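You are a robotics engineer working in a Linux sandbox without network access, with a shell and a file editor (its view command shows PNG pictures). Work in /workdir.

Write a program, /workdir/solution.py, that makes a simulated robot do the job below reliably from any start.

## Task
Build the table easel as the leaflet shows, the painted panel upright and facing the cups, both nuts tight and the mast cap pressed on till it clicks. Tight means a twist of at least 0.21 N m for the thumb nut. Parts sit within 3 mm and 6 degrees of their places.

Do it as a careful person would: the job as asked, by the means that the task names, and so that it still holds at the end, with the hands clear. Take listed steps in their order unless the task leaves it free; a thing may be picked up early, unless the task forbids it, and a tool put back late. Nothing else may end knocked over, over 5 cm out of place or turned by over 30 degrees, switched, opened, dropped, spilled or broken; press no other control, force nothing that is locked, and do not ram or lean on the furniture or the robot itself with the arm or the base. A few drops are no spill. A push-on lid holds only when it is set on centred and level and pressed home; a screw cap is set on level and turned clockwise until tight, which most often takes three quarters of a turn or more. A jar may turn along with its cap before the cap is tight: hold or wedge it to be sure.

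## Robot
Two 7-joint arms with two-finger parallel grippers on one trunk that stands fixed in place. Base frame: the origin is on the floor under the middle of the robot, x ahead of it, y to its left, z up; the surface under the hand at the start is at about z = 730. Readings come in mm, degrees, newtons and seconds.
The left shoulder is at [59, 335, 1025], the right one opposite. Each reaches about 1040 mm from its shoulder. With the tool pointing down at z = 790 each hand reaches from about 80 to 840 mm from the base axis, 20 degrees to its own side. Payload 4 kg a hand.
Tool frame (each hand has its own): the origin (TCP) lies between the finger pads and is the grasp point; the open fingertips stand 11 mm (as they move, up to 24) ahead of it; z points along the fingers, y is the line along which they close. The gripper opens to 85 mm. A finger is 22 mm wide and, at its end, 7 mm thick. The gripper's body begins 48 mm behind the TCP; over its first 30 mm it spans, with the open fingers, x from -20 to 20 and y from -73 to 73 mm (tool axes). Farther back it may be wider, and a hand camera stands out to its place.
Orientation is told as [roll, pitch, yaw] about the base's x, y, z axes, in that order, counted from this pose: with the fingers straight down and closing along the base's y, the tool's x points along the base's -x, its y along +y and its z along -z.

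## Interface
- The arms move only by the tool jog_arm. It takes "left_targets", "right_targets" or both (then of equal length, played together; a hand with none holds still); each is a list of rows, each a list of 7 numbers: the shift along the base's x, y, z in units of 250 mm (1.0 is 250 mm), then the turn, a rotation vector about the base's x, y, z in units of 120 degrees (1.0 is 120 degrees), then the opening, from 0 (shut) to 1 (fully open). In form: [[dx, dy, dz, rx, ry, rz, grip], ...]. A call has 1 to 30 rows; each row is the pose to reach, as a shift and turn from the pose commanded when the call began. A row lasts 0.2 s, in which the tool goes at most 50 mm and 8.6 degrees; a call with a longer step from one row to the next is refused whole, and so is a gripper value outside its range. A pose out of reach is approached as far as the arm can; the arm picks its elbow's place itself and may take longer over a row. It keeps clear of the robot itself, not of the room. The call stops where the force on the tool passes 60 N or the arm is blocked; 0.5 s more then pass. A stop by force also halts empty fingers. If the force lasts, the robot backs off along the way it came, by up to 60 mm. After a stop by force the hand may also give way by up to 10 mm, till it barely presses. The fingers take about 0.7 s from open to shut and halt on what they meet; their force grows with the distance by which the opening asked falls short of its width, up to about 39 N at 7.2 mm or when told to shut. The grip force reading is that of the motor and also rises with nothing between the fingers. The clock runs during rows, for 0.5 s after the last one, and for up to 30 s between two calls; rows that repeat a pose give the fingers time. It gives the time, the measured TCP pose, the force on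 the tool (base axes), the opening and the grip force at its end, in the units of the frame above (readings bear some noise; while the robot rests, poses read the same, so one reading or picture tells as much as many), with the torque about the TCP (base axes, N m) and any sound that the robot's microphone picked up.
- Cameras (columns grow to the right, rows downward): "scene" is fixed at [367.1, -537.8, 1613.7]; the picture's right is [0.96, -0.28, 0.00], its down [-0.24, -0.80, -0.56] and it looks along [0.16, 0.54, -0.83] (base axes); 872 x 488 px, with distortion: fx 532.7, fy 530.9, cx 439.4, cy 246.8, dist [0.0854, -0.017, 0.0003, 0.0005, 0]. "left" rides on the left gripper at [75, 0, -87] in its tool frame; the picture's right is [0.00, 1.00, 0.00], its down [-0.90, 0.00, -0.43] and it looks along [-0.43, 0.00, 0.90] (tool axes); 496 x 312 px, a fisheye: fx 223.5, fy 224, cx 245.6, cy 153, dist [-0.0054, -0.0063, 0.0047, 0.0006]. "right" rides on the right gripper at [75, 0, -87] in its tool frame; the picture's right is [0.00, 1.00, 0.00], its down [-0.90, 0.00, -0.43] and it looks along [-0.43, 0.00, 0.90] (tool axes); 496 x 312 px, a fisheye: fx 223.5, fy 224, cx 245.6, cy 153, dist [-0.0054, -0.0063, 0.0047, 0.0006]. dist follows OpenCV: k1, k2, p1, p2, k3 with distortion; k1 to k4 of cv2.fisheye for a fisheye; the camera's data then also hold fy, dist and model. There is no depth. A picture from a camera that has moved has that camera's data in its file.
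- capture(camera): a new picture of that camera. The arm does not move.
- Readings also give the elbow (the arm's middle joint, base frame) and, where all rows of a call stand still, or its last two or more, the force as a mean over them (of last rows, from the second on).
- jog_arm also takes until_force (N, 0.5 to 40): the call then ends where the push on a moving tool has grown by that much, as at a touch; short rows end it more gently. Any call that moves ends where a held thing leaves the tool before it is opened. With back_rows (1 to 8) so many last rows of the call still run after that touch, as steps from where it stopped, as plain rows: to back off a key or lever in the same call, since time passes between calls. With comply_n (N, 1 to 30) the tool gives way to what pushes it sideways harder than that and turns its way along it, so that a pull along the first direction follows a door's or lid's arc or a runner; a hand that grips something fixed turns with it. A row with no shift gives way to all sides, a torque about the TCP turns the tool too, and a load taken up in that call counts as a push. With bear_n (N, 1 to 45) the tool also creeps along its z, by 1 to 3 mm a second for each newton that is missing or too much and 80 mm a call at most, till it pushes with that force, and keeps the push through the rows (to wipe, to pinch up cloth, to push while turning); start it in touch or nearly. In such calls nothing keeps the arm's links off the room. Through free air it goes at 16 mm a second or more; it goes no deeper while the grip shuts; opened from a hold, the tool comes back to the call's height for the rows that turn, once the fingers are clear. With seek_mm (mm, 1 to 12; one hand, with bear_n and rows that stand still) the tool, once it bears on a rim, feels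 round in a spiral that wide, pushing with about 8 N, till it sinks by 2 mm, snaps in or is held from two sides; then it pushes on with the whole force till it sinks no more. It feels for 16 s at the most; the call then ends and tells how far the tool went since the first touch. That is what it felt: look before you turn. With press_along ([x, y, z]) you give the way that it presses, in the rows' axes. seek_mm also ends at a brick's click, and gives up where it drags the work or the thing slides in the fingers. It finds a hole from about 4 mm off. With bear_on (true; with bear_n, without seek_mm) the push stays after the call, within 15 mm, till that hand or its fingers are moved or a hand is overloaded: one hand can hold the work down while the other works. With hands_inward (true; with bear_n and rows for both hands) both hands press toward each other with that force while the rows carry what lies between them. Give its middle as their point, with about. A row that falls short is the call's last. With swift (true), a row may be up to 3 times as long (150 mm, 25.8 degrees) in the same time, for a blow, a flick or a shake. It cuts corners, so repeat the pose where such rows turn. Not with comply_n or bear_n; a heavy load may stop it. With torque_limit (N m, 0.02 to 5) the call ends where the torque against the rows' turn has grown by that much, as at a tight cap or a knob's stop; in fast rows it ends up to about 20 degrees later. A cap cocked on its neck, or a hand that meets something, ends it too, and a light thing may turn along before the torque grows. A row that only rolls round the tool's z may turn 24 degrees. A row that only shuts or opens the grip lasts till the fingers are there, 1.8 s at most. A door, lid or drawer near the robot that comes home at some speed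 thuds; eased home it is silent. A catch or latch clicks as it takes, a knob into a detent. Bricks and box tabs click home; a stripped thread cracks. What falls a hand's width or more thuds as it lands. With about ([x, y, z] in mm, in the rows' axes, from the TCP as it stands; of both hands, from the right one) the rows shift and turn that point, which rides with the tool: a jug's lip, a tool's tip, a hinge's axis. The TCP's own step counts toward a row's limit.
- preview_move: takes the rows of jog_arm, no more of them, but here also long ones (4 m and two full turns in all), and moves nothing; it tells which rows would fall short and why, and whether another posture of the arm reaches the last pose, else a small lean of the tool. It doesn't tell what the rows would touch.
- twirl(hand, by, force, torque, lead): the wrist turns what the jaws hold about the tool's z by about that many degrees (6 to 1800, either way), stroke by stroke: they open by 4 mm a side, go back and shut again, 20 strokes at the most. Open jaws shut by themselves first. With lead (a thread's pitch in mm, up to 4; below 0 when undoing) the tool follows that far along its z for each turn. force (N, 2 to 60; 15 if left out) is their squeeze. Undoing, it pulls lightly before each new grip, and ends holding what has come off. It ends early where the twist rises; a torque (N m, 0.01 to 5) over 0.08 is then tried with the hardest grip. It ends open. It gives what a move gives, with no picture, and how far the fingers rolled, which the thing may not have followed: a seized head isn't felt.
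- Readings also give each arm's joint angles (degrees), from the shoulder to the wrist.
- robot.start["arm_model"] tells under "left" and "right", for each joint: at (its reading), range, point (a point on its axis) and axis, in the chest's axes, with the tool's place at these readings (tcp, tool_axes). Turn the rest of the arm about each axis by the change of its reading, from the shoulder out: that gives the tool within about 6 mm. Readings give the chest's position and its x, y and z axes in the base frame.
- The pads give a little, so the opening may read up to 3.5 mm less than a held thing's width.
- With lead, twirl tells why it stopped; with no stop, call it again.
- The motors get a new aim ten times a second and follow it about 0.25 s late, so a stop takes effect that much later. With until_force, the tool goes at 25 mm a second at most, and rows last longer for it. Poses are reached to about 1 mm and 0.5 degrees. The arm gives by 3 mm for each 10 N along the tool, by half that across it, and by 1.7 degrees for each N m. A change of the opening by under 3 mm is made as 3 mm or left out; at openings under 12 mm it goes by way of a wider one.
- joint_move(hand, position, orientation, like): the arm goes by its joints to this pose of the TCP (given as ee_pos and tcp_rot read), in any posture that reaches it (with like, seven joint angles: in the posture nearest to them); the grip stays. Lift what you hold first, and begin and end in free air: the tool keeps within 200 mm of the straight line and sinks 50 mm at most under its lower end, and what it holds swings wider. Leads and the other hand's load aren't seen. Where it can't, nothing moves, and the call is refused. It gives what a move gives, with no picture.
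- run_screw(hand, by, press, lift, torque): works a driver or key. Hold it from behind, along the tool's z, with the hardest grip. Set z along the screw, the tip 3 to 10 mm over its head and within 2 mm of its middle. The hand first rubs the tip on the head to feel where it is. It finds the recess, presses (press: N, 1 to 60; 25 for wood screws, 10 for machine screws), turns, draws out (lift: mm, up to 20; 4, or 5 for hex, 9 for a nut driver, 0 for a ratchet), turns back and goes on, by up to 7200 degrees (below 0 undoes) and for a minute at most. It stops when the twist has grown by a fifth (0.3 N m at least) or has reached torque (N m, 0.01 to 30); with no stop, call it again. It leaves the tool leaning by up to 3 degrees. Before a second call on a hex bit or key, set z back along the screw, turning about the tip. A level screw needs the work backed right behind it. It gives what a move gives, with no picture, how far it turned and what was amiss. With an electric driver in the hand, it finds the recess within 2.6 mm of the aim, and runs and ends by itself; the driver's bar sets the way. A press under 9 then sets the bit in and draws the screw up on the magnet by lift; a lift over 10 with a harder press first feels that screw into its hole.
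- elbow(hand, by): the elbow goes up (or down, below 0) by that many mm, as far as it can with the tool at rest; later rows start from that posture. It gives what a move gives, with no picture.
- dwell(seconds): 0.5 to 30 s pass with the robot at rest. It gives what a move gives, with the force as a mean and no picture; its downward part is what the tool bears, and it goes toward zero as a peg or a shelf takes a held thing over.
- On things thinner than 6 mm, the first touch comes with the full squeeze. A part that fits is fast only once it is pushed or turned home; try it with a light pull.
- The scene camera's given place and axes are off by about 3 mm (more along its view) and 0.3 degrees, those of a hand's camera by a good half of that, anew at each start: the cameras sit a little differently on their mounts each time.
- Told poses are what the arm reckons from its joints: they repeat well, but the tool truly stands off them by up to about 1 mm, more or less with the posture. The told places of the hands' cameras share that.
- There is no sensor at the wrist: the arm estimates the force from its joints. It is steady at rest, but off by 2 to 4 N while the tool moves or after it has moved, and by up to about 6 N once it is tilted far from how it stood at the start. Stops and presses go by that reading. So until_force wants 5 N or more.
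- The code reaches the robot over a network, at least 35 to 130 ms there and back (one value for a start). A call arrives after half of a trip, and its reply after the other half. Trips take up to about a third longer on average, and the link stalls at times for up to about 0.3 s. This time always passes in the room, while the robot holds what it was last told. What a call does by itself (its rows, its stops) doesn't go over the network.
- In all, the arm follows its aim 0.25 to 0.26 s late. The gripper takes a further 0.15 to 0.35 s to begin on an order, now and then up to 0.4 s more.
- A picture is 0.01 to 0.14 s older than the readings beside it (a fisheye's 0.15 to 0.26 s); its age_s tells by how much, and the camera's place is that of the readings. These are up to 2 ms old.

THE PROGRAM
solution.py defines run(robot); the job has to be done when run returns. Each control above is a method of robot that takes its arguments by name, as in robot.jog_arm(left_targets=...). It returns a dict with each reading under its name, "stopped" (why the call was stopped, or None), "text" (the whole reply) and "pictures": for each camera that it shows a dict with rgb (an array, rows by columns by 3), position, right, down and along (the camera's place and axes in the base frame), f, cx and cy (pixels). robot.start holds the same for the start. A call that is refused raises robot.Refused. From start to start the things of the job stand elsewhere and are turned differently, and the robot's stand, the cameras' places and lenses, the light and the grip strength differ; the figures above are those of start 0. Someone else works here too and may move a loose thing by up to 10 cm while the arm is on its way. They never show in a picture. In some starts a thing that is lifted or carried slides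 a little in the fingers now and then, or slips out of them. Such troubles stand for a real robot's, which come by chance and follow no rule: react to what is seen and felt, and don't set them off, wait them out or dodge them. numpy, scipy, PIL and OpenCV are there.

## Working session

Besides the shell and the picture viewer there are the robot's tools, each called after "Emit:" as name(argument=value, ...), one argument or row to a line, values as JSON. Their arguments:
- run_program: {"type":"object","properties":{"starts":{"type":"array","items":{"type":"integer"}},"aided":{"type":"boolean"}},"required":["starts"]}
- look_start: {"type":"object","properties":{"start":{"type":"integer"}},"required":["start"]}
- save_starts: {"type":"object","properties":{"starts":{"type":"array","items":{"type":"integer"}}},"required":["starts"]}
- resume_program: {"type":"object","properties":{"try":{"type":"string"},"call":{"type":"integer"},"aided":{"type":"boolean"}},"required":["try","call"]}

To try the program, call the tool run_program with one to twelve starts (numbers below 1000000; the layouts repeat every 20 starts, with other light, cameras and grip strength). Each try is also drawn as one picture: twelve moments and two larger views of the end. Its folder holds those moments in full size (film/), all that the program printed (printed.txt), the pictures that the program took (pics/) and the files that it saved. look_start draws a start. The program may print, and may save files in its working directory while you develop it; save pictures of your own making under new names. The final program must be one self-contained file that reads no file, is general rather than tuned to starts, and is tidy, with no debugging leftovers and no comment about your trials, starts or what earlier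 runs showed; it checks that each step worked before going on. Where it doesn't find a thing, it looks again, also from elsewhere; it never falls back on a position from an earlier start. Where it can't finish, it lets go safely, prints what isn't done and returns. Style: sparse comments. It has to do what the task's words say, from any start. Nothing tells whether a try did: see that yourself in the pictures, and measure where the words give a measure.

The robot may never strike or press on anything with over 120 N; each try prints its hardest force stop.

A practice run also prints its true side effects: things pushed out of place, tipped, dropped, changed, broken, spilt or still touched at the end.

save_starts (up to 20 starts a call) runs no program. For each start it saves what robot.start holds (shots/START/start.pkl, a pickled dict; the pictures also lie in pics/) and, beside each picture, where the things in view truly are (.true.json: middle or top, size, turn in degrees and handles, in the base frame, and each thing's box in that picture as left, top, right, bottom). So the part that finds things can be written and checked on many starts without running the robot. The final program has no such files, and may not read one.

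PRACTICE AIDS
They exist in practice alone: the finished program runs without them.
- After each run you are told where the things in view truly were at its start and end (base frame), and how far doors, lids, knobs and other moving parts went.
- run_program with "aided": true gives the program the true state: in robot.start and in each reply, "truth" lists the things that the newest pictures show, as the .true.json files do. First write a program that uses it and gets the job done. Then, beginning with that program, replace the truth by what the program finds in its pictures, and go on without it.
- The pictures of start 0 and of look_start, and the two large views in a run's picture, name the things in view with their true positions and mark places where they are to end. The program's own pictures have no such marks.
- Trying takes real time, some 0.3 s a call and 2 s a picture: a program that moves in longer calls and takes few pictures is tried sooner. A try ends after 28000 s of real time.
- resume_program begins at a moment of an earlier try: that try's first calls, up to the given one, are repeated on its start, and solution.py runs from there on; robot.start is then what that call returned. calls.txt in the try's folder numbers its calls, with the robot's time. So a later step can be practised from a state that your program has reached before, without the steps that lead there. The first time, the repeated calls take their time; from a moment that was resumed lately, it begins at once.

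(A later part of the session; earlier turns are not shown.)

```bash
cd /workdir && cat src/f_arm.py src/g_plan.py
```

```text
# ---------------------------------------------------------------- an arm's reach and bulk

WRIST, REACH, STANDOFF = 309.5, 732., 55.


def beads(start, end, radius):
    n = int(np.ceil(norm(np.subtract(end, start)) / radius)) + 1
    return np.column_stack([np.linspace(start, end, n), np.full(n, radius)])


def packed(x, y, z):
    """Rows of centre and radius: balls that fill a block, and points on its corners."""
    T, half, _ = box(x, y, z)
    r = half.min()
    centres = itertools.product(*[np.linspace(r - h, h - r, int(np.ceil((h - r) * 1.4 / r)) + 1) for h in half])
    corners = np.array(list(itertools.product(SIDES, repeat=3))) * half
    return np.vstack([[(*c, r) for c in centres], np.c_[corners, np.zeros(8)]]) + np.r_[T[:3, 3], 0]


@functools.lru_cache(None)
def hand_balls(width):
    """The gripper, its camera and the wrist as balls, each as large as it has to be kept clear."""
    w, t = width / 2, tip(width)
    pad = packed(10.5, (w, w + 7), (t - 37.5, t - .7))
    links = np.vstack([packed(7, (w + 6, w + 13), (t - 45, t - 7)), packed(14, (w + 5, w + 30), (t - 57, t - 42)),
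                       *[beads((x, w + 26, t - 48), (x, 62, -78), 8) for x in (-5, 5)],
                       *[beads((x, w + 7, t - 47), (x, 13, -80), 6) for x in (-13.5, 13.5)]]) + [0, 0, 0, .7]
    finger = np.vstack([pad, links])
    body = np.vstack([packed(20, 42, (-100, -50)), packed((-56, -28), 20, (-122, -84)), packed((66, 100), 16, (-118, -84)),
                      packed((38, 78), 48, (-176, -136)), beads((0, 0, -125), (0, 0, -290), 47), [(0, 0, -WRIST, 62)]])
    return np.vstack([finger, finger * [1, -1, 1, 1], body + [0, 0, 0, 3]])


def load_balls(thing, hold):
    points = np.vstack([spread(thing.shape.hull, 120), spread(thing.shape.faces[:, 0], 120)])
    return np.c_[place(hold, points), np.zeros(len(points))]


class Room:
    """What must not be touched."""

    def __init__(self, things, extra=()):
        self.groups = [t.shape.bulk.moved(t.T) for t in things] + list(extra)
        self.bounds = []
        for g in self.groups:
            size = np.einsum('mij,mj->mi', np.abs(g.T[:, :3, :3]), g.half)
            self.bounds.append([(g.T[:, :3, 3] - size).min(0), (g.T[:, :3, 3] + size).max(0)])
        self.bounds = np.reshape(self.bounds, (-1, 2, 3))

    def touches(self, points, radii):
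        low, high = points - radii[:, None], points + radii[:, None]
        if low[:, 2].min() < TABLE:
            return True
        for i in np.flatnonzero((self.bounds[:, 0] < high.max(0)).all(1) & (self.bounds[:, 1] > low.min(0)).all(1)):
            near = ((high > self.bounds[i, 0]) & (low < self.bounds[i, 1])).all(1)
            if near.any() and (self.groups[i].distance(points[near]) < radii[near, None]).any():
                return True
        return False

    def admits(self, balls, poses, margins=0.):
        poses, margins = np.array(poses), np.broadcast_to(margins, len(poses))
        for k in range(0, len(poses), 6):
            T = poses[k:k + 6]
            points = balls[:, :3] @ T[:, :3, :3].transpose(0, 2, 1) + T[:, None, :3, 3]
            if self.touches(points.reshape(-1, 3), (balls[:, 3] + margins[k:k + 6, None]).ravel()):
                return False
        return True


def backed(T, distance=STANDOFF):
    return shifted(T, -T[:3, 2] * distance)


def glide(A, B, spin=0):
    """Poses after A up to B. The tool swings the short way and rolls `spin` whole turns more than it has to."""
    lean = rotvec(swing(A[:3, 2], B[:3, 2]))
    x = B[:3, 0] @ rot(lean) @ A[:3, :3]
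    roll = np.degrees(np.arctan2(x[1], x[0])) + 360 * spin
    d = B[:3, 3] - A[:3, 3]
    n = int(max(1, np.ceil(norm(d) / 45), np.ceil(np.hypot(norm(lean), roll) / 8.2)))
    return [pose(A[:3, 3] + d * k, rot(lean * k) @ A[:3, :3] @ rot(Z * roll * k)) for k in np.arange(1, n + 1) / n]


class Arm:
    def __init__(self, start, name):
        self.name, self.side = name, 1 if name == 'left' else -1
        model, chest = start['arm_model'][name], pose(start['chest position'], np.transpose(start['chest axes']))
        self.zero, (self.low, self.high) = np.radians(model['at']), np.radians(np.transpose(model['range']))
        self.points, self.axes = place(chest, model['point']), unit(np.array(model['axis']) @ chest[:3, :3].T)
        u, _, vt = np.linalg.svd(np.transpose(model['tool_axes']))
        self.tool = chest @ pose(model['tcp'], u @ vt)
        self.shoulder = place(chest, [59, 335 * self.side, 0])
        self.mount, self.thing, self.plan, self.hold, self.seat = Mount(), None, None, None, None
        self.read(start)
        self.aim, self.grip = self.at, 85.
        self.rest = pose([460, 510 * self.side, 1100], rot(Z * 60 * self.side) @ DOWN)
        self.home = self.follow(np.radians([-35, 20, -30, 95, 10, 70, 120]), [self.rest] * 4)[-1]

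    def read(self, reply):
        def value(key):
            return np.array(reply[f'{self.name}_{key}'], float)
        self.at = pose(value('ee_pos'), Rotation.from_euler('xyz', value('tcp_rot'), degrees=True).as_matrix() @ DOWN)
        self.q, self.opening = np.radians(value('joint angles')), float(value('opening'))
        self.force, self.moment = value('ft_force'), value('moment')

    def forward(self, q):
        R, t, points, axes = np.eye(3), np.zeros(3), np.zeros((7, 3)), np.zeros((7, 3))
        for i, turn in enumerate(self.axes * (q - self.zero)[:, None]):
            points[i], axes[i] = R @ self.points[i] + t, R @ self.axes[i]
            R = R @ cv2.Rodrigues(turn)[0]
            t = points[i] - R @ self.points[i]
        return pose(t, R) @ self.tool, points, axes

    def follow(self, q, poses):
        """The postures in which the arm takes the poses, as far as it can."""
        postures = []
        T, points, axes = self.forward(q)
        for goal in poses:
            for _ in range(12):
                miss = np.r_[(goal[:3, 3] - T[:3, 3]) / 1000, cv2.Rodrigues(goal[:3, :3] @ T[:3, :3].T)[0].ravel()]
                if norm(miss[:3]) < .002 and norm(miss[3:]) < .006:
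                    break
                J = np.hstack([cross(axes, T[:3, 3] - points) / 1000, axes]).T
                step = J.T @ np.linalg.solve(J @ J.T + 1e-4 * np.eye(6), miss)
                q = q + step * min(1, .4 / np.abs(step).max())
                T, points, axes = self.forward(q)
            else:
                break
            if self.slack(q) < 1 or points[3, 1] * self.side < 0 or points[3, 0] < 0:
                break
            postures.append(q)
        return postures

    def slack(self, q):
        return np.degrees(np.minimum(q - self.low, self.high - q).min())

    def at_ease(self, q):
        """Whether a posture at the resting pose is near the usual one."""
        return q is not None and np.abs(q - self.home)[3:6].max() < .45 and abs(q[2] - self.home[2]) < .9

    def stretch(self, T):
        return norm(T[..., :3, 3] - WRIST * T[..., :3, 2] - self.shoulder)

    def within_reach(self, T, far=REACH - 15, near=280.):
        """The pose, shifted on the level till the wrist is neither too far from the shoulder nor too near."""
        out = T[:3, 3] - WRIST * T[:3, 2] - self.shoulder
        level = np.clip(norm(out[:2]), *np.sqrt(np.maximum(np.square([near, far]) - out[2] ** 2, 0)))
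        return shifted(T, unit(out * [1, 1, 0]) * (level - norm(out[:2])))

    def bulk(self):
        points = self.forward(self.q)[1]
        wrist = place(self.at, -Z * WRIST)
        links = [(self.shoulder, points[3], 80), (points[3], wrist, 80), (wrist, place(self.at, Z * 40), 125)]
        return Solids.of([rod(r, 0, norm(b - a), a, unit(b - a)) for a, b, r in links])

    def takes(self, q, poses, room):
        """The last posture, if the arm can follow the poses with its forearm clear."""
        postures = self.follow(q, poses)
        if len(postures) == len(poses) and self.slack(postures[-1]) > 4:
            balls = np.vstack([beads(self.forward(p)[1][3], place(T, -Z * WRIST), 60) for p, T in zip(postures[::-2], poses[::-2])])
            if not room.touches(balls[:, :3], balls[:, 3]):
                return postures[-1]

    def route(self, q, A, B, balls, room, then=()):
        """A clear way from A to B over whatever stands between, and the last posture once it has gone on through `then`."""
        onward = [T for pair in zip([B, *then], then) for T in between(*pair)]
        ends = self.stretch(A), self.stretch(B)
        for out, spin in itertools.product((0, 70), (0, min(SIDES, key=lambda s: len(glide(A, B, s))))):
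            blind, (C, D) = 0, (backed(T, out) for T in (A, B))
            for rise in (0, 40, 90, 150, 220, 290):
                c, d = (shifted(T, Z * max(0, min(C[2, 3], D[2, 3]) + rise - T[2, 3])) for T in (C, D))
                up, down = ([T for P, Q in zip(leg, leg[1:]) if gap(P, Q)[0] for T in between(P, Q, 45)] for leg in ((A, C, c), (d, D, B)))
                path = up + up[-1:] + glide(c, d, spin) + [d] * bool(down) + down
                path = [self.within_reach(T, max(REACH - 15, *ends), min(300, *ends)) for T in path]
                path = [T for pair in zip([A] + path, path) for T in between(*pair, 49.5, 8.5)]
                fine = np.array([T for pair in zip([A] + path, path) for T in between(*pair, 16, 4.2)])
                away = np.min([norm(fine[:, :3, 3] - T[:3, 3]) + 80 * norm(norm(fine[:, :3, :3] - T[:3, :3])) for T in (A, B)], 0)
                if room.admits(balls, fine, np.minimum(away / 4, 11)):
                    end = self.takes(q, path, room)
                    if end is not None and onward:
                        end = self.takes(end, onward, room)
                    if end is not None:
                        return path, end
                    blind += 1
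                    if blind > 1:
                        break
        return None, None


# ---------------------------------------------------------------- grips and plans

# For each kind: the closing axes with the widths across them, the spots to grip, and how far the tips go past a spot.
HOLDS = {
    'upright': ([(Y, 20), (X, 20)], [(0, 0, 80), (0, 0, 105), (0, 0, 128)], (0, 4, 8)),
    'mast': ([(Y, 22), (X, 14)], [(0, 0, 32), (0, 0, 42)], (-3, -1, 2, 5)),
    'peg': ([(X, 15.6)], [(0, 0, -9), (0, 0, -12)], (2.5, 4, 6)),
    'ledge': ([(X, 50)], [(-7, y, 10) for y in (0, -11, 11, -23, 23)], (-2, 1, 7)),
    'rail': ([(X, 26), (Z, 22)], [(0, y, 11) for y in (0, -25, 25, -45, 45)], (2, 8)),
    'washer': ([(X, 22)], [(0, 0, 2)], (1.5, 3.5, 5)),
    'nut': ([(X, 27.2)], [(0, 0, 8.5), (0, 0, 11)], (1, 3, 6)),
    'cap': ([(X, 21)], [(0, 0, 7), (0, 0, 10)], (1, 3, 5)),
    'cup': ([(X, 38)], [(0, 0, 18), (0, 0, 25)], (4, 8)),
    'panel': ([(X, 4)], [(0, y, z) for y in (-46, -36, 36, 46) for z in (138, 120)], (8,)),
    'clamp': ([(Y, 40), (X, 52)], [(-12, 0, 6), (-18, 0, 6)], (-1, 2, 5)),
}
PAD = grid((-9.5, 10), (-36, -1), 1.5, 0.).reshape(-1, 3)[:, [0, 2, 1]]


class Grip:
    def __init__(self, kind, axis, width, spot, depth, R):
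        shape = SHAPES[kind]
        self.width, self.spot = width, np.array(spot, float)
        self.T = pose(self.spot + R[:, 2] * (depth - tip(width)), R)
        pads = [place(self.T, PAD + Z * tip(width) + Y * s * (width / 2 - .15)) for s in SIDES]
        touch = shape.holds(pads[0]) & shape.holds(pads[1])
        self.cost = np.inf
        if touch.sum() >= 5:
            contact = pads[0][touch]
            firm = norm(contact - contact.mean(0)).mean()
            self.cost = 40 / firm + norm(cross(contact.mean(0) - shape.middle, axis)) / 8


@functools.lru_cache(None)
def grips(kind):
    axes, spots, depths = HOLDS[kind]
    found = []
    for (axis, width), spot, depth, flip in itertools.product(axes, spots, depths, SIDES[kind in ROUND:]):
        for a in np.arange(0, 360, {'rail': 15, 'clamp': 15, 'panel': 15, 'ledge': 3.75}.get(kind, 7.5)):
            grip = Grip(kind, axis, width, spot, depth, rot(axis * a) @ swing(Y, axis) @ rot(Z * (90 - 90 * flip)))
            balls = hand_balls(width + 3)
            if grip.cost < 40 and (SHAPES[kind].bulk.distance(place(grip.T, balls[:, :3])) > balls[:, 3:]).all():
                found.append(grip)
    return found


def twins(kind):
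    """The turns that leave a part as it was."""
    if kind in ROUND:
        turns = [rot(Z * a) for a in range(0, 360, 15)]
    else:
        turns = [rot(Z * a) for a in ((0, 180) if kind in ('upright', 'mast', 'rail') else (0,))]
    flips = [np.eye(4)] + [pose(Z * 22, rot(Y * 180))] * (kind == 'rail')
    return np.array([pose(R=R) @ flip for R in turns for flip in flips])


def strain(arm, tools):
    """How ill the tool poses suit the arm."""
    lean = np.degrees(np.arccos(np.clip(-tools[..., 2, 2], -1, 1)))
    stretch, outward = arm.stretch(tools), unit((tools[..., :3, 3] - arm.shoulder) * [1, 1, 0])
    cost = (lean / 22) ** 2 + 14 * ramp(stretch, 650, REACH) ** 3 + 1.5 * np.sum(tools[..., :3, 0] * outward, -1)
    cost += 8 * ramp(-np.sum(tools[..., :3, 2] * outward, -1), .4, .9) + 3 * ramp(-tools[..., 1, 3] * arm.side, -100, 250)
    return np.where((stretch < REACH) & (stretch > 270) & (lean < 100) & (tools[..., 1, 3] * arm.side > -260), cost, np.inf)


def gape(room, grip, tool):
    """An opening with which the empty hand can come to this pose or leave it, or None."""
    if room.admits(hand_balls(grip.width), [tool], .6):
        for extra in (14, 9):
            width = min(85, max(grip.width + extra, 12))
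            if room.admits(hand_balls(width), [backed(tool, d) for d in (0, 7, 15, 25, 40, STANDOFF)], [.6, 1, 1.5, 2, 3, 4]):
                return width


class Plan:
    """Which hand takes a thing how, and how it turns it on the way. Poses are the part's unless they are named tool."""

    def __init__(self, arm, grip, taken, given, gapes):
        self.arm, self.grip, self.taken, self.given, self.gapes = arm, grip, taken, given, gapes


def lifted(arm, thing, tool):
    return arm.within_reach(shifted(tool, Z * (45 if thing.kind == 'panel' else 30)), REACH)


def withdrawn(arm, tool):
    return arm.within_reach(backed(tool), REACH, 262)


def plan(arms, room, thing, track, tries=40):
    """A way to take a thing and to bring it along a track of poses, or None."""
    options, same = grips(thing.kind), twins(thing.kind)
    tools = same[None] @ np.array([g.T for g in options])[:, None]
    takes, gives, track = thing.T @ tools, track[-1] @ tools, np.array(track)
    start = track[0] @ tools
    ranked = []
    for n, arm in enumerate(arms):
        take = strain(arm, takes) + np.array([g.cost for g in options])[:, None]
        give = np.mean([strain(arm, T @ tools) for T in track], 0) + taste(thing.kind, gives, tools)
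        for k in np.flatnonzero(np.isfinite(take.min(1) + give.min(1))):
            cost = take[k][:, None] + give[k] - 1.2 * np.einsum('ia,ja->ij', takes[k, :, :3, 0], gives[k, :, :3, 0])
            i, j = np.nonzero(np.isfinite(cost))
            ranked.append(np.column_stack([cost[i, j], np.full((len(i), 2), (n, k)), i, j]))
    ranked = np.vstack([np.zeros((0, 5))] + ranked)
    whole = Room([thing], room.groups)
    own = Room([thing])

    @functools.lru_cache(None)
    def can_take(k, i):
        width = gape(room, options[k], takes[k, i])
        if width and own.admits(hand_balls(width), [backed(takes[k, i], d) for d in (10, 25, STANDOFF)]):
            if room.admits(hand_balls(options[k].width), [shifted(takes[k, i], Z * d) for d in (8, 18, 30)], 1):
                return width

    @functools.lru_cache(None)
    def can_give(k, j):
        width = gape(room, options[k], gives[k, j])
        way = [T for pair in zip(track, track[1:]) for T in between(*pair, 12)]
        if width and room.admits(hand_balls(options[k].width), np.array([track[0]] + way) @ tools[k, j], 1):
            return width

    @functools.lru_cache(None)
    def reached(n, k, i):
        arm, tool = arms[n], takes[k, i]
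        return arm.route(arm.q, arm.aim, backed(tool), hand_balls(can_take(k, i)), whole, [tool, lifted(arm, thing, tool)])[1]

    failures = {}
    for n, k, i, j in ranked[np.argsort(ranked[:, 0]), 1:].astype(int).tolist():
        if not (can_take(k, i) and can_give(k, j)):
            continue
        ends = [(n, end, *np.round(T[:3, [0, 2]] * 2).ravel()) for end, T in enumerate((takes[k, i], gives[k, j]))]
        if max(failures.get(end, 0) for end in ends) > 2:
            continue
        arm, grip, q = arms[n], options[k], reached(n, k, i)
        if q is not None:
            balls = np.vstack([hand_balls(grip.width), load_balls(thing, inv(tools[k, i]))])
            then = [*track[1:] @ tools[k, j], withdrawn(arm, gives[k, j])]
            if arm.route(q, lifted(arm, thing, takes[k, i]), start[k, j], balls, room, then)[0]:
                return Plan(arm, grip, tools[k, i], tools[k, j], (can_take(k, i), can_give(k, j)))
        end = ends[reached(n, k, i) is not None]
        failures[end] = failures.get(end, 0) + 1
        tries -= 1
        if not tries:
            break


def taste(kind, gives, tools):
    """What speaks against a way of holding a part while it goes in, apart from the arm's strain."""
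    cost = np.zeros(tools.shape[:2])
    if kind in ('upright', 'mast'):
        cost += 10 * ramp(tools[..., 2, 0], -.2, .2)
    if kind in ('nut', 'cap'):
        cost += 25 * (1 + tools[..., 2, 2])
    return cost
```

```bash
cd /workdir && cat src/h_rig.py
```

```text
# ---------------------------------------------------------------- moving and looking

class Astray(Exception):
    """A thing is not where it was believed to be."""


class Rig:
    """The robot and what it knows of the table."""

    def __init__(self, robot):
        self.robot = robot
        self.arms = [Arm(robot.start, name) for name in ('left', 'right')]
        self.things, self.fitted, self.views = [], {}, []
        self.mat = self.base = None
        self.heard = ''
        self.reply = robot.start  # dev

    def read(self, reply):
        for arm in self.arms:
            arm.read(reply)
            if arm.thing:
                arm.thing.T = arm.at @ arm.hold
        self.heard += str(reply.get('heard') or '')
        self.reply = reply  # dev
        if reply.get('heard'): log('   heard', reply['heard'])  # dev

    def jog(self, paths, touching=False, **options):
        """Plays each arm's poses. Returns why the robot stopped, if it did."""
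        count = max(map(len, paths.values())) + 1
        paths = {arm: list(path) + [path[-1]] * (count - len(path)) for arm, path in paths.items()}
        size = 20 if any(gap(arm.aim, T)[1] > 80 for arm, path in paths.items() for T in path) else 30
        for first in range(0, count, size):
            pieces = {arm: path[first:first + size] for arm, path in paths.items()}
            targets = {f'{arm.name}_targets': rows_for(arm, piece) for arm, piece in pieces.items()}
            reply = self.robot.jog_arm(**targets, **options)
            self.read(reply)
            stopped = reply['stopped'] or ('out of reach' if 'out of reach' in reply['text'] else '')
            if stopped and 'as was asked' not in stopped: log('   STOP', stopped[:150], [l for l in reply['text'].split('\n') if 'reach' in l])  # dev
            for arm, piece in pieces.items():
                if not stopped:
                    arm.aim = piece[-1]
                elif "row's line" in stopped:
                    line = [T for pair in zip([arm.aim] + piece, piece) for T in between(*pair, .2, 1.)]
                    arm.aim = min(line, key=lambda T: np.hypot(*gap(T, arm.at)))
                else:
                    arm.aim = arm.at
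                if 'left the tool' in stopped and arm.thing:
                    raise Astray
            if stopped:
                return stopped
        if not touching:
            for arm in paths:
                # The joints stick a little, so the commanded pose is learnt from many readings.
                miss = offset(arm.at, arm.aim, np.zeros(3))
                if norm(miss[:3]) > 1.2 or norm(miss[3:]) > .6: log('   miss', miss)  # dev
                arm.aim = nudged(arm.aim, miss * (.2 if norm(miss[:3]) < 1.5 and norm(miss[3:]) < .8 else 1), arm.aim[:3, 3])
        return ''

    def move(self, arm, *goals, touching=False):
        if self.jog({arm: [T for pair in zip([arm.aim, *goals], goals) for T in between(*pair)]}, touching):
            raise Failed(f'the {arm.name} arm was held up')

    def feel(self, arm, goal, force=7., step=4.):
        """A straight move that ends at a touch. Tells whether it met something."""
        return bool(self.jog({arm: between(arm.aim, goal, step)}, True, until_force=force))

    def jaws(self, arm, width):
        arm.grip = width
        self.jog({arm: [arm.aim]}, True)

    def room(self, arm, *without):
        """What an arm has to keep clear of. For no arm in particular, the other one does not count."""
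        things = [t for t in self.things if t not in without and not (arm and t is arm.thing)]
        return Room(things, [a.bulk() for a in self.arms if arm and a is not arm])

    def balls(self, arm):
        if arm.thing:
            return np.vstack([hand_balls(round(arm.opening)), load_balls(arm.thing, arm.hold)])
        return hand_balls(round(max(arm.opening, arm.grip)))

    def travel(self, arm, goal, then=()):
        """Takes the hand to a pose, around what is in the way, if it can go on from there. Tells whether it went."""
        room, balls = self.room(arm), self.balls(arm)
        path, q = arm.route(arm.q, arm.aim, goal, balls, room, then)
        for y, yaw in itertools.product((200, 420), (60, 200)):
            if path is None:
                middle = pose([460, y * arm.side, 1100], rot(Z * yaw * arm.side) @ DOWN)
                first, q = arm.route(arm.q, arm.aim, middle, balls, room)
                more, q = arm.route(q, middle, goal, balls, room, then) if first else (None, None)
                path = more and first + more
        if path is None:
            return False
        q = arm.follow(arm.q, path)[-1]  # dev
        said = self.robot.preview_move(**{f'{arm.name}_targets': rows_for(arm, spread(np.array(path), 30))})['text']  # dev
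        began = self.reply['t']  # dev
        stopped = self.jog({arm: path})
        if stopped or np.abs(q - arm.q).max() > .2 or 'row' in said or self.reply['t'] - began > .3 * len(path) + 2: log('   travel', arm.name, len(path), '%.1fs' % (self.reply['t'] - began), np.degrees(q).round(), np.degrees(arm.q).round(), said[:200])  # dev
        if stopped:
            raise Failed(f'the {arm.name} arm was held up')
        return True

    def park(self, arm, afresh=False):
        if gap(arm.aim, arm.rest)[0] > 20 and not self.travel(arm, arm.rest):
            high = np.r_[arm.aim[:2, 3], max(arm.aim[2, 3], arm.rest[2, 3])]
            if not any(self.travel(arm, arm.within_reach(pose(high, R @ arm.aim[:3, :3]))) for R in (swing(arm.aim[:3, 2], -Z), LEVEL)):
                self.jog({arm: between(arm.aim, arm.within_reach(pose(high, arm.aim[:3, :3])))})
        if afresh or gap(arm.aim, arm.rest)[0] > 20 or not arm.at_ease(arm.q):
            began, q = self.reply['t'], arm.q  # dev
            angles = Rotation.from_matrix(arm.rest[:3, :3] @ DOWN).as_euler('xyz', degrees=True)
            self.read(self.robot.joint_move(hand=arm.name, position=arm.rest[:3, 3].tolist(), orientation=angles.tolist(),
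                                            like=np.degrees(arm.home).tolist()))
            arm.aim = arm.rest
            log('   unwound', arm.name, np.degrees(q).round(), np.degrees(arm.q).round(), '%.1fs' % (self.reply['t'] - began), gap(arm.at, arm.aim))  # dev

    def reach(self, arm, goal, then=()):
        if not self.travel(arm, goal, then):
            self.park(arm, True)
            if not self.travel(arm, goal, then) and not self.travel(arm, goal):
                raise Failed(f'the {arm.name} arm found no way')

    def unwind(self):
        """Rests an arm whose elbow or wrist has drifted into an awkward posture."""
        for arm in self.arms:
            if not arm.at_ease(arm.route(arm.q, arm.aim, arm.rest, self.balls(arm), self.room(arm))[1]):
                self.park(arm)

    def use(self, arm):
        self.park(self.arms[arm is self.arms[0]])

    def look(self, arm):
        reply = self.robot.capture(camera=arm.name)
        view = View(reply['pictures'][arm.name], arm.at, arm.opening, arm.mount)
        view.number = self.shots = getattr(self, 'shots', -1) + 1  # dev
        view.truth = reply.get('truth')  # dev
        view.before = dict(things=[(t.kind, t.T) for t in self.things], fitted={k: self.things.index(t) for k, t in self.fitted.items() if t in self.things}, hand=arm.name, held=arm.thing and self.things.index(arm.thing), seat=arm.seat, width=arm.plan and arm.plan.grip.width)  # dev
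        self.views.append(view)
        return view

    def vantage(self, target, distance, unlike=(), arms=None):
        """Takes a picture of a point from a clear spot, unlike the given views. None if there is no such spot."""
        leans = [np.zeros(3)] + [n * a for a in (20, 40, 55) for n in circle(10)]
        turns = [rot(lean) @ rot(Z * yaw) @ DOWN for lean in leans for yaw in range(0, 360, 30)]
        sight = rot(Y * -12) @ Z
        tools = np.array([pose(target - R @ (EYE + sight * distance), R) for R in turns])
        eyes = target - tools[:, :3, :3] @ sight * distance
        alike = sum(20 * ramp(unit(eyes - target) @ unit(v.T[:3, 3] - target), .75, .97) for v in unlike)
        others = [t for t in self.things if not t.shape.solids.distance(place(inv(t.T), [target])).min() < 8]
        spots = []
        for arm in arms or self.arms:
            away = np.array([np.dot(gap(arm.aim, T), (.01, .04)) for T in tools])
            spots += [(cost, arm, T, eye) for cost, T, eye in zip(strain(arm, tools) + away + alike, tools, eyes) if cost < np.inf]
        tries = 12
        for _, arm, tool, eye in sorted(spots, key=lambda s: s[0]):
            points = target + np.vstack([circle(6) * 15, Z * 5])
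            if not any(t.shape.hides(place(inv(t.T), eye), place(inv(t.T), points)).sum() > 1 for t in others if t.kind != 'mat'):
                if Room([t for t in self.things if t is not arm.thing]).admits(self.balls(arm), [tool], 25):
                    self.use(arm)
                    if self.travel(arm, tool):
                        return self.look(arm)
                    tries -= 1
                    if not tries:
                        break

    # ------------------------------------------------------------ taking stock

    def find_mat(self):
        self.views = [View(self.robot.start['pictures'][a.name], a.at, a.opening, a.mount) for a in self.arms]
        for x in (400, 500, None):
            self.mat = landmark(Chart(self.views, (150, 950), (-650, 750), [], 5.), 'mat', [], np.arange(-8, 9, 2.))
            if self.mat:
                self.things.append(self.mat)
                return
            if x:
                self.jog({a: between(a.aim, pose([x, 230 * a.side, 1120], DOWN)) for a in self.arms})
                for arm in self.arms:
                    self.look(arm)
        raise Failed('the mat was not found')

    def chart(self, views, cell=3., back=330):
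        x, y = self.mat.middle[:2]
        return Chart(views, (x - 270, x + back), (y - 550, y + 570), self.things, cell)

    def tune(self):
        calibrate(self.things, self.views, [FLAT if t.kind in LANDMARKS else doubt(3., .5) for t in self.things], (5, 3, 2, 1.5))

    def survey(self):
        self.find_mat()
        for arm in self.arms:
            arm.mount.patch = place(self.mat.T, grid((-160, 160), (-425, 425), 14, 0.).reshape(-1, 3))
        for x, height, pitch, y in [(-100, 255, 15, y) for y in (0, 160, 320)] + [(0, 270, -5, y) for y in (320, 160, 0)]:
            R = rot(Y * pitch) @ DOWN
            tools = [pose(place(self.mat.T, [x, y + first, height]) - R @ EYE, R) for first in (75, -405)]
            self.jog({arm: between(arm.aim, arm.within_reach(T)) for arm, T in zip(self.arms, tools)})
            for arm in self.arms:
                self.look(arm)
        self.tune()
        self.base = landmark(self.chart(self.views, 5.), 'base', self.things, np.arange(-45, 46, 3.))
        if not self.base:
            raise Failed('the base was not found')
        self.things.append(self.base)
        chart = self.chart(self.views, 4., 450)
        self.things += filter(None, [landmark(chart, 'leaflet', self.things, np.arange(-40, 41, 2.))])
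        self.things += search(chart, 'panel', 1, self.things)
        self.tune()
        self.take_stock(self.views)
        self.things += search(self.chart(self.views), 'block', 1, self.things)
        self.tune()
        for fallen in (False, True):
            for spots in ([(200, -300), (200, 0), (200, 300)], [(-80, -460), (-200, 0), (-80, 480)]):
                if self.missing():
                    for x, y in spots:
                        self.vantage(place(self.mat.T, [x, y, 0]), 250, self.views[-6:] if fallen else ())
                    self.take_stock(self.views, fallen)
        for thing in list(self.things):
            self.things += fixtures(thing, self.mat)

    def missing(self):
        counts = {kind: n - sum(t.kind == kind for t in self.things) for kind, n in KIT.items()}
        return {kind: n for kind, n in counts.items() if n > 0}

    def take_stock(self, views, fallen=False):
        chart = self.chart(views)
        for kind, count in self.missing().items():
            self.things += search(chart, kind, count, self.things, fallen)

    def inspect(self, thing, count):
        """Fits a thing's pose to new close pictures from several sides."""
        views = []
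        for _ in range(count):
            views += filter(None, [self.vantage(thing.middle, 130 + thing.shape.radius, views)])
            if views and merit(thing, views[-1:], self.things) < .2:
                raise Astray
        thing.views = views + best_views(thing, thing.views, self.things, 2)
        polish(thing, thing.views, self.things, thing.fallen)
        self.note('inspect', views, [thing])  # dev

    def recover(self, thing):
        """Finds a thing again that has been moved or has fallen."""
        self.things.remove(thing)
        last = thing.middle * [1, 1, 0] + Z * MAT
        everywhere = [place(self.mat.T, [x, y, 0]) for x, y in ((-120, 300), (150, 350), (150, 0), (150, -350), (-120, -300), (-150, 0))]
        views = []
        for spots in ([last, last], [last], sorted(everywhere, key=lambda p: norm(p - last))[:3], everywhere):
            for spot in spots:
                views += filter(None, [self.vantage(spot, 260, views[-2:])])
            near = Chart(views, last[0] + np.array([-220, 220]), last[1] + np.array([-220, 220]), self.things)
            for found in search(near if len(spots) < 3 else self.chart(views), thing.kind, 1, self.things, thing.fallen):
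                thing.T, thing.views = found.T, views
                self.things.append(thing)
                self.note('recover', views, [thing])  # dev
                return
        raise Failed(f'the {thing.kind} was lost')

    def note(self, tag, views, things, *more):  # dev
        import pickle  # dev
        said = []  # dev
        for t in things:  # dev
            truth = [q for v in views for q in (getattr(v, 'truth', None) or []) if t.kind in q['name'] and not (t.kind in ('mast', 'panel') and q['name'].endswith(('cap', 'clamp')))]  # dev
            near = min(truth, key=lambda q: norm(t.middle - q['centre'])) if truth else None  # dev
            said.append('%s m%.2f' % (t.kind, merit(t, views[-1:], self.things)) + (' e%s t%d/%d' % ((t.middle - near['centre']).round(1), round(angle(t.T[:3, 2], Z)), near['tilt']) if near else ''))  # dev
        log('%.0f' % self.reply['t'], tag, '#%s' % [getattr(v, 'number', -1) for v in views], *said, *more)  # dev
        with open('notes.pkl', 'ab') as f:  # dev
            for v in views: pickle.dump(dict(tag=tag, n=getattr(v, 'number', -1), png=cv2.imencode('.png', v.rgb)[1], cam=(v.focal, v.centre, v.bend, v.told, v.mount.error, v.grey), tool=v.tool, width=v.width, truth=getattr(v, 'truth', None), before=getattr(v, 'before', None), things=[(t.kind, t.T, t in things) for t in self.things]), f)  # dev


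def rows_for(arm, poses):
    rows, last = [], np.zeros(3)
    for T in poses:
        turn = rotvec(T[:3, :3] @ arm.aim[:3, :3].T)
        last = min(turn, turn - 360 * unit(turn), key=lambda r: norm(r - last))
        rows.append(np.r_[(T[:3, 3] - arm.aim[:3, 3]) / 250, last / 120, arm.grip / 85].tolist())
    return rows


def fixtures(thing, mat):
    """The holders in which the kit's small parts and the panel come."""
    floor = thing.T[:3, 3] * [1, 1, 0] + Z * MAT
    if thing.kind == 'washer' and thing.T[2, 3] > MAT + 4:
        return [Thing('bar', pose(floor, mat.T[:3, :3]))]
    if thing.kind == 'peg':
        along = unit(thing.T[:3, 2] * [1, 1, 0])
        return [Thing('cradle', pose(floor + along * 18, swing(X, along)))]
    if thing.kind == 'panel':
        return [Thing('feet', pose(floor, swing(Y, thing.T[:3, 1] * [1, 1, 0])))]
    return []
```

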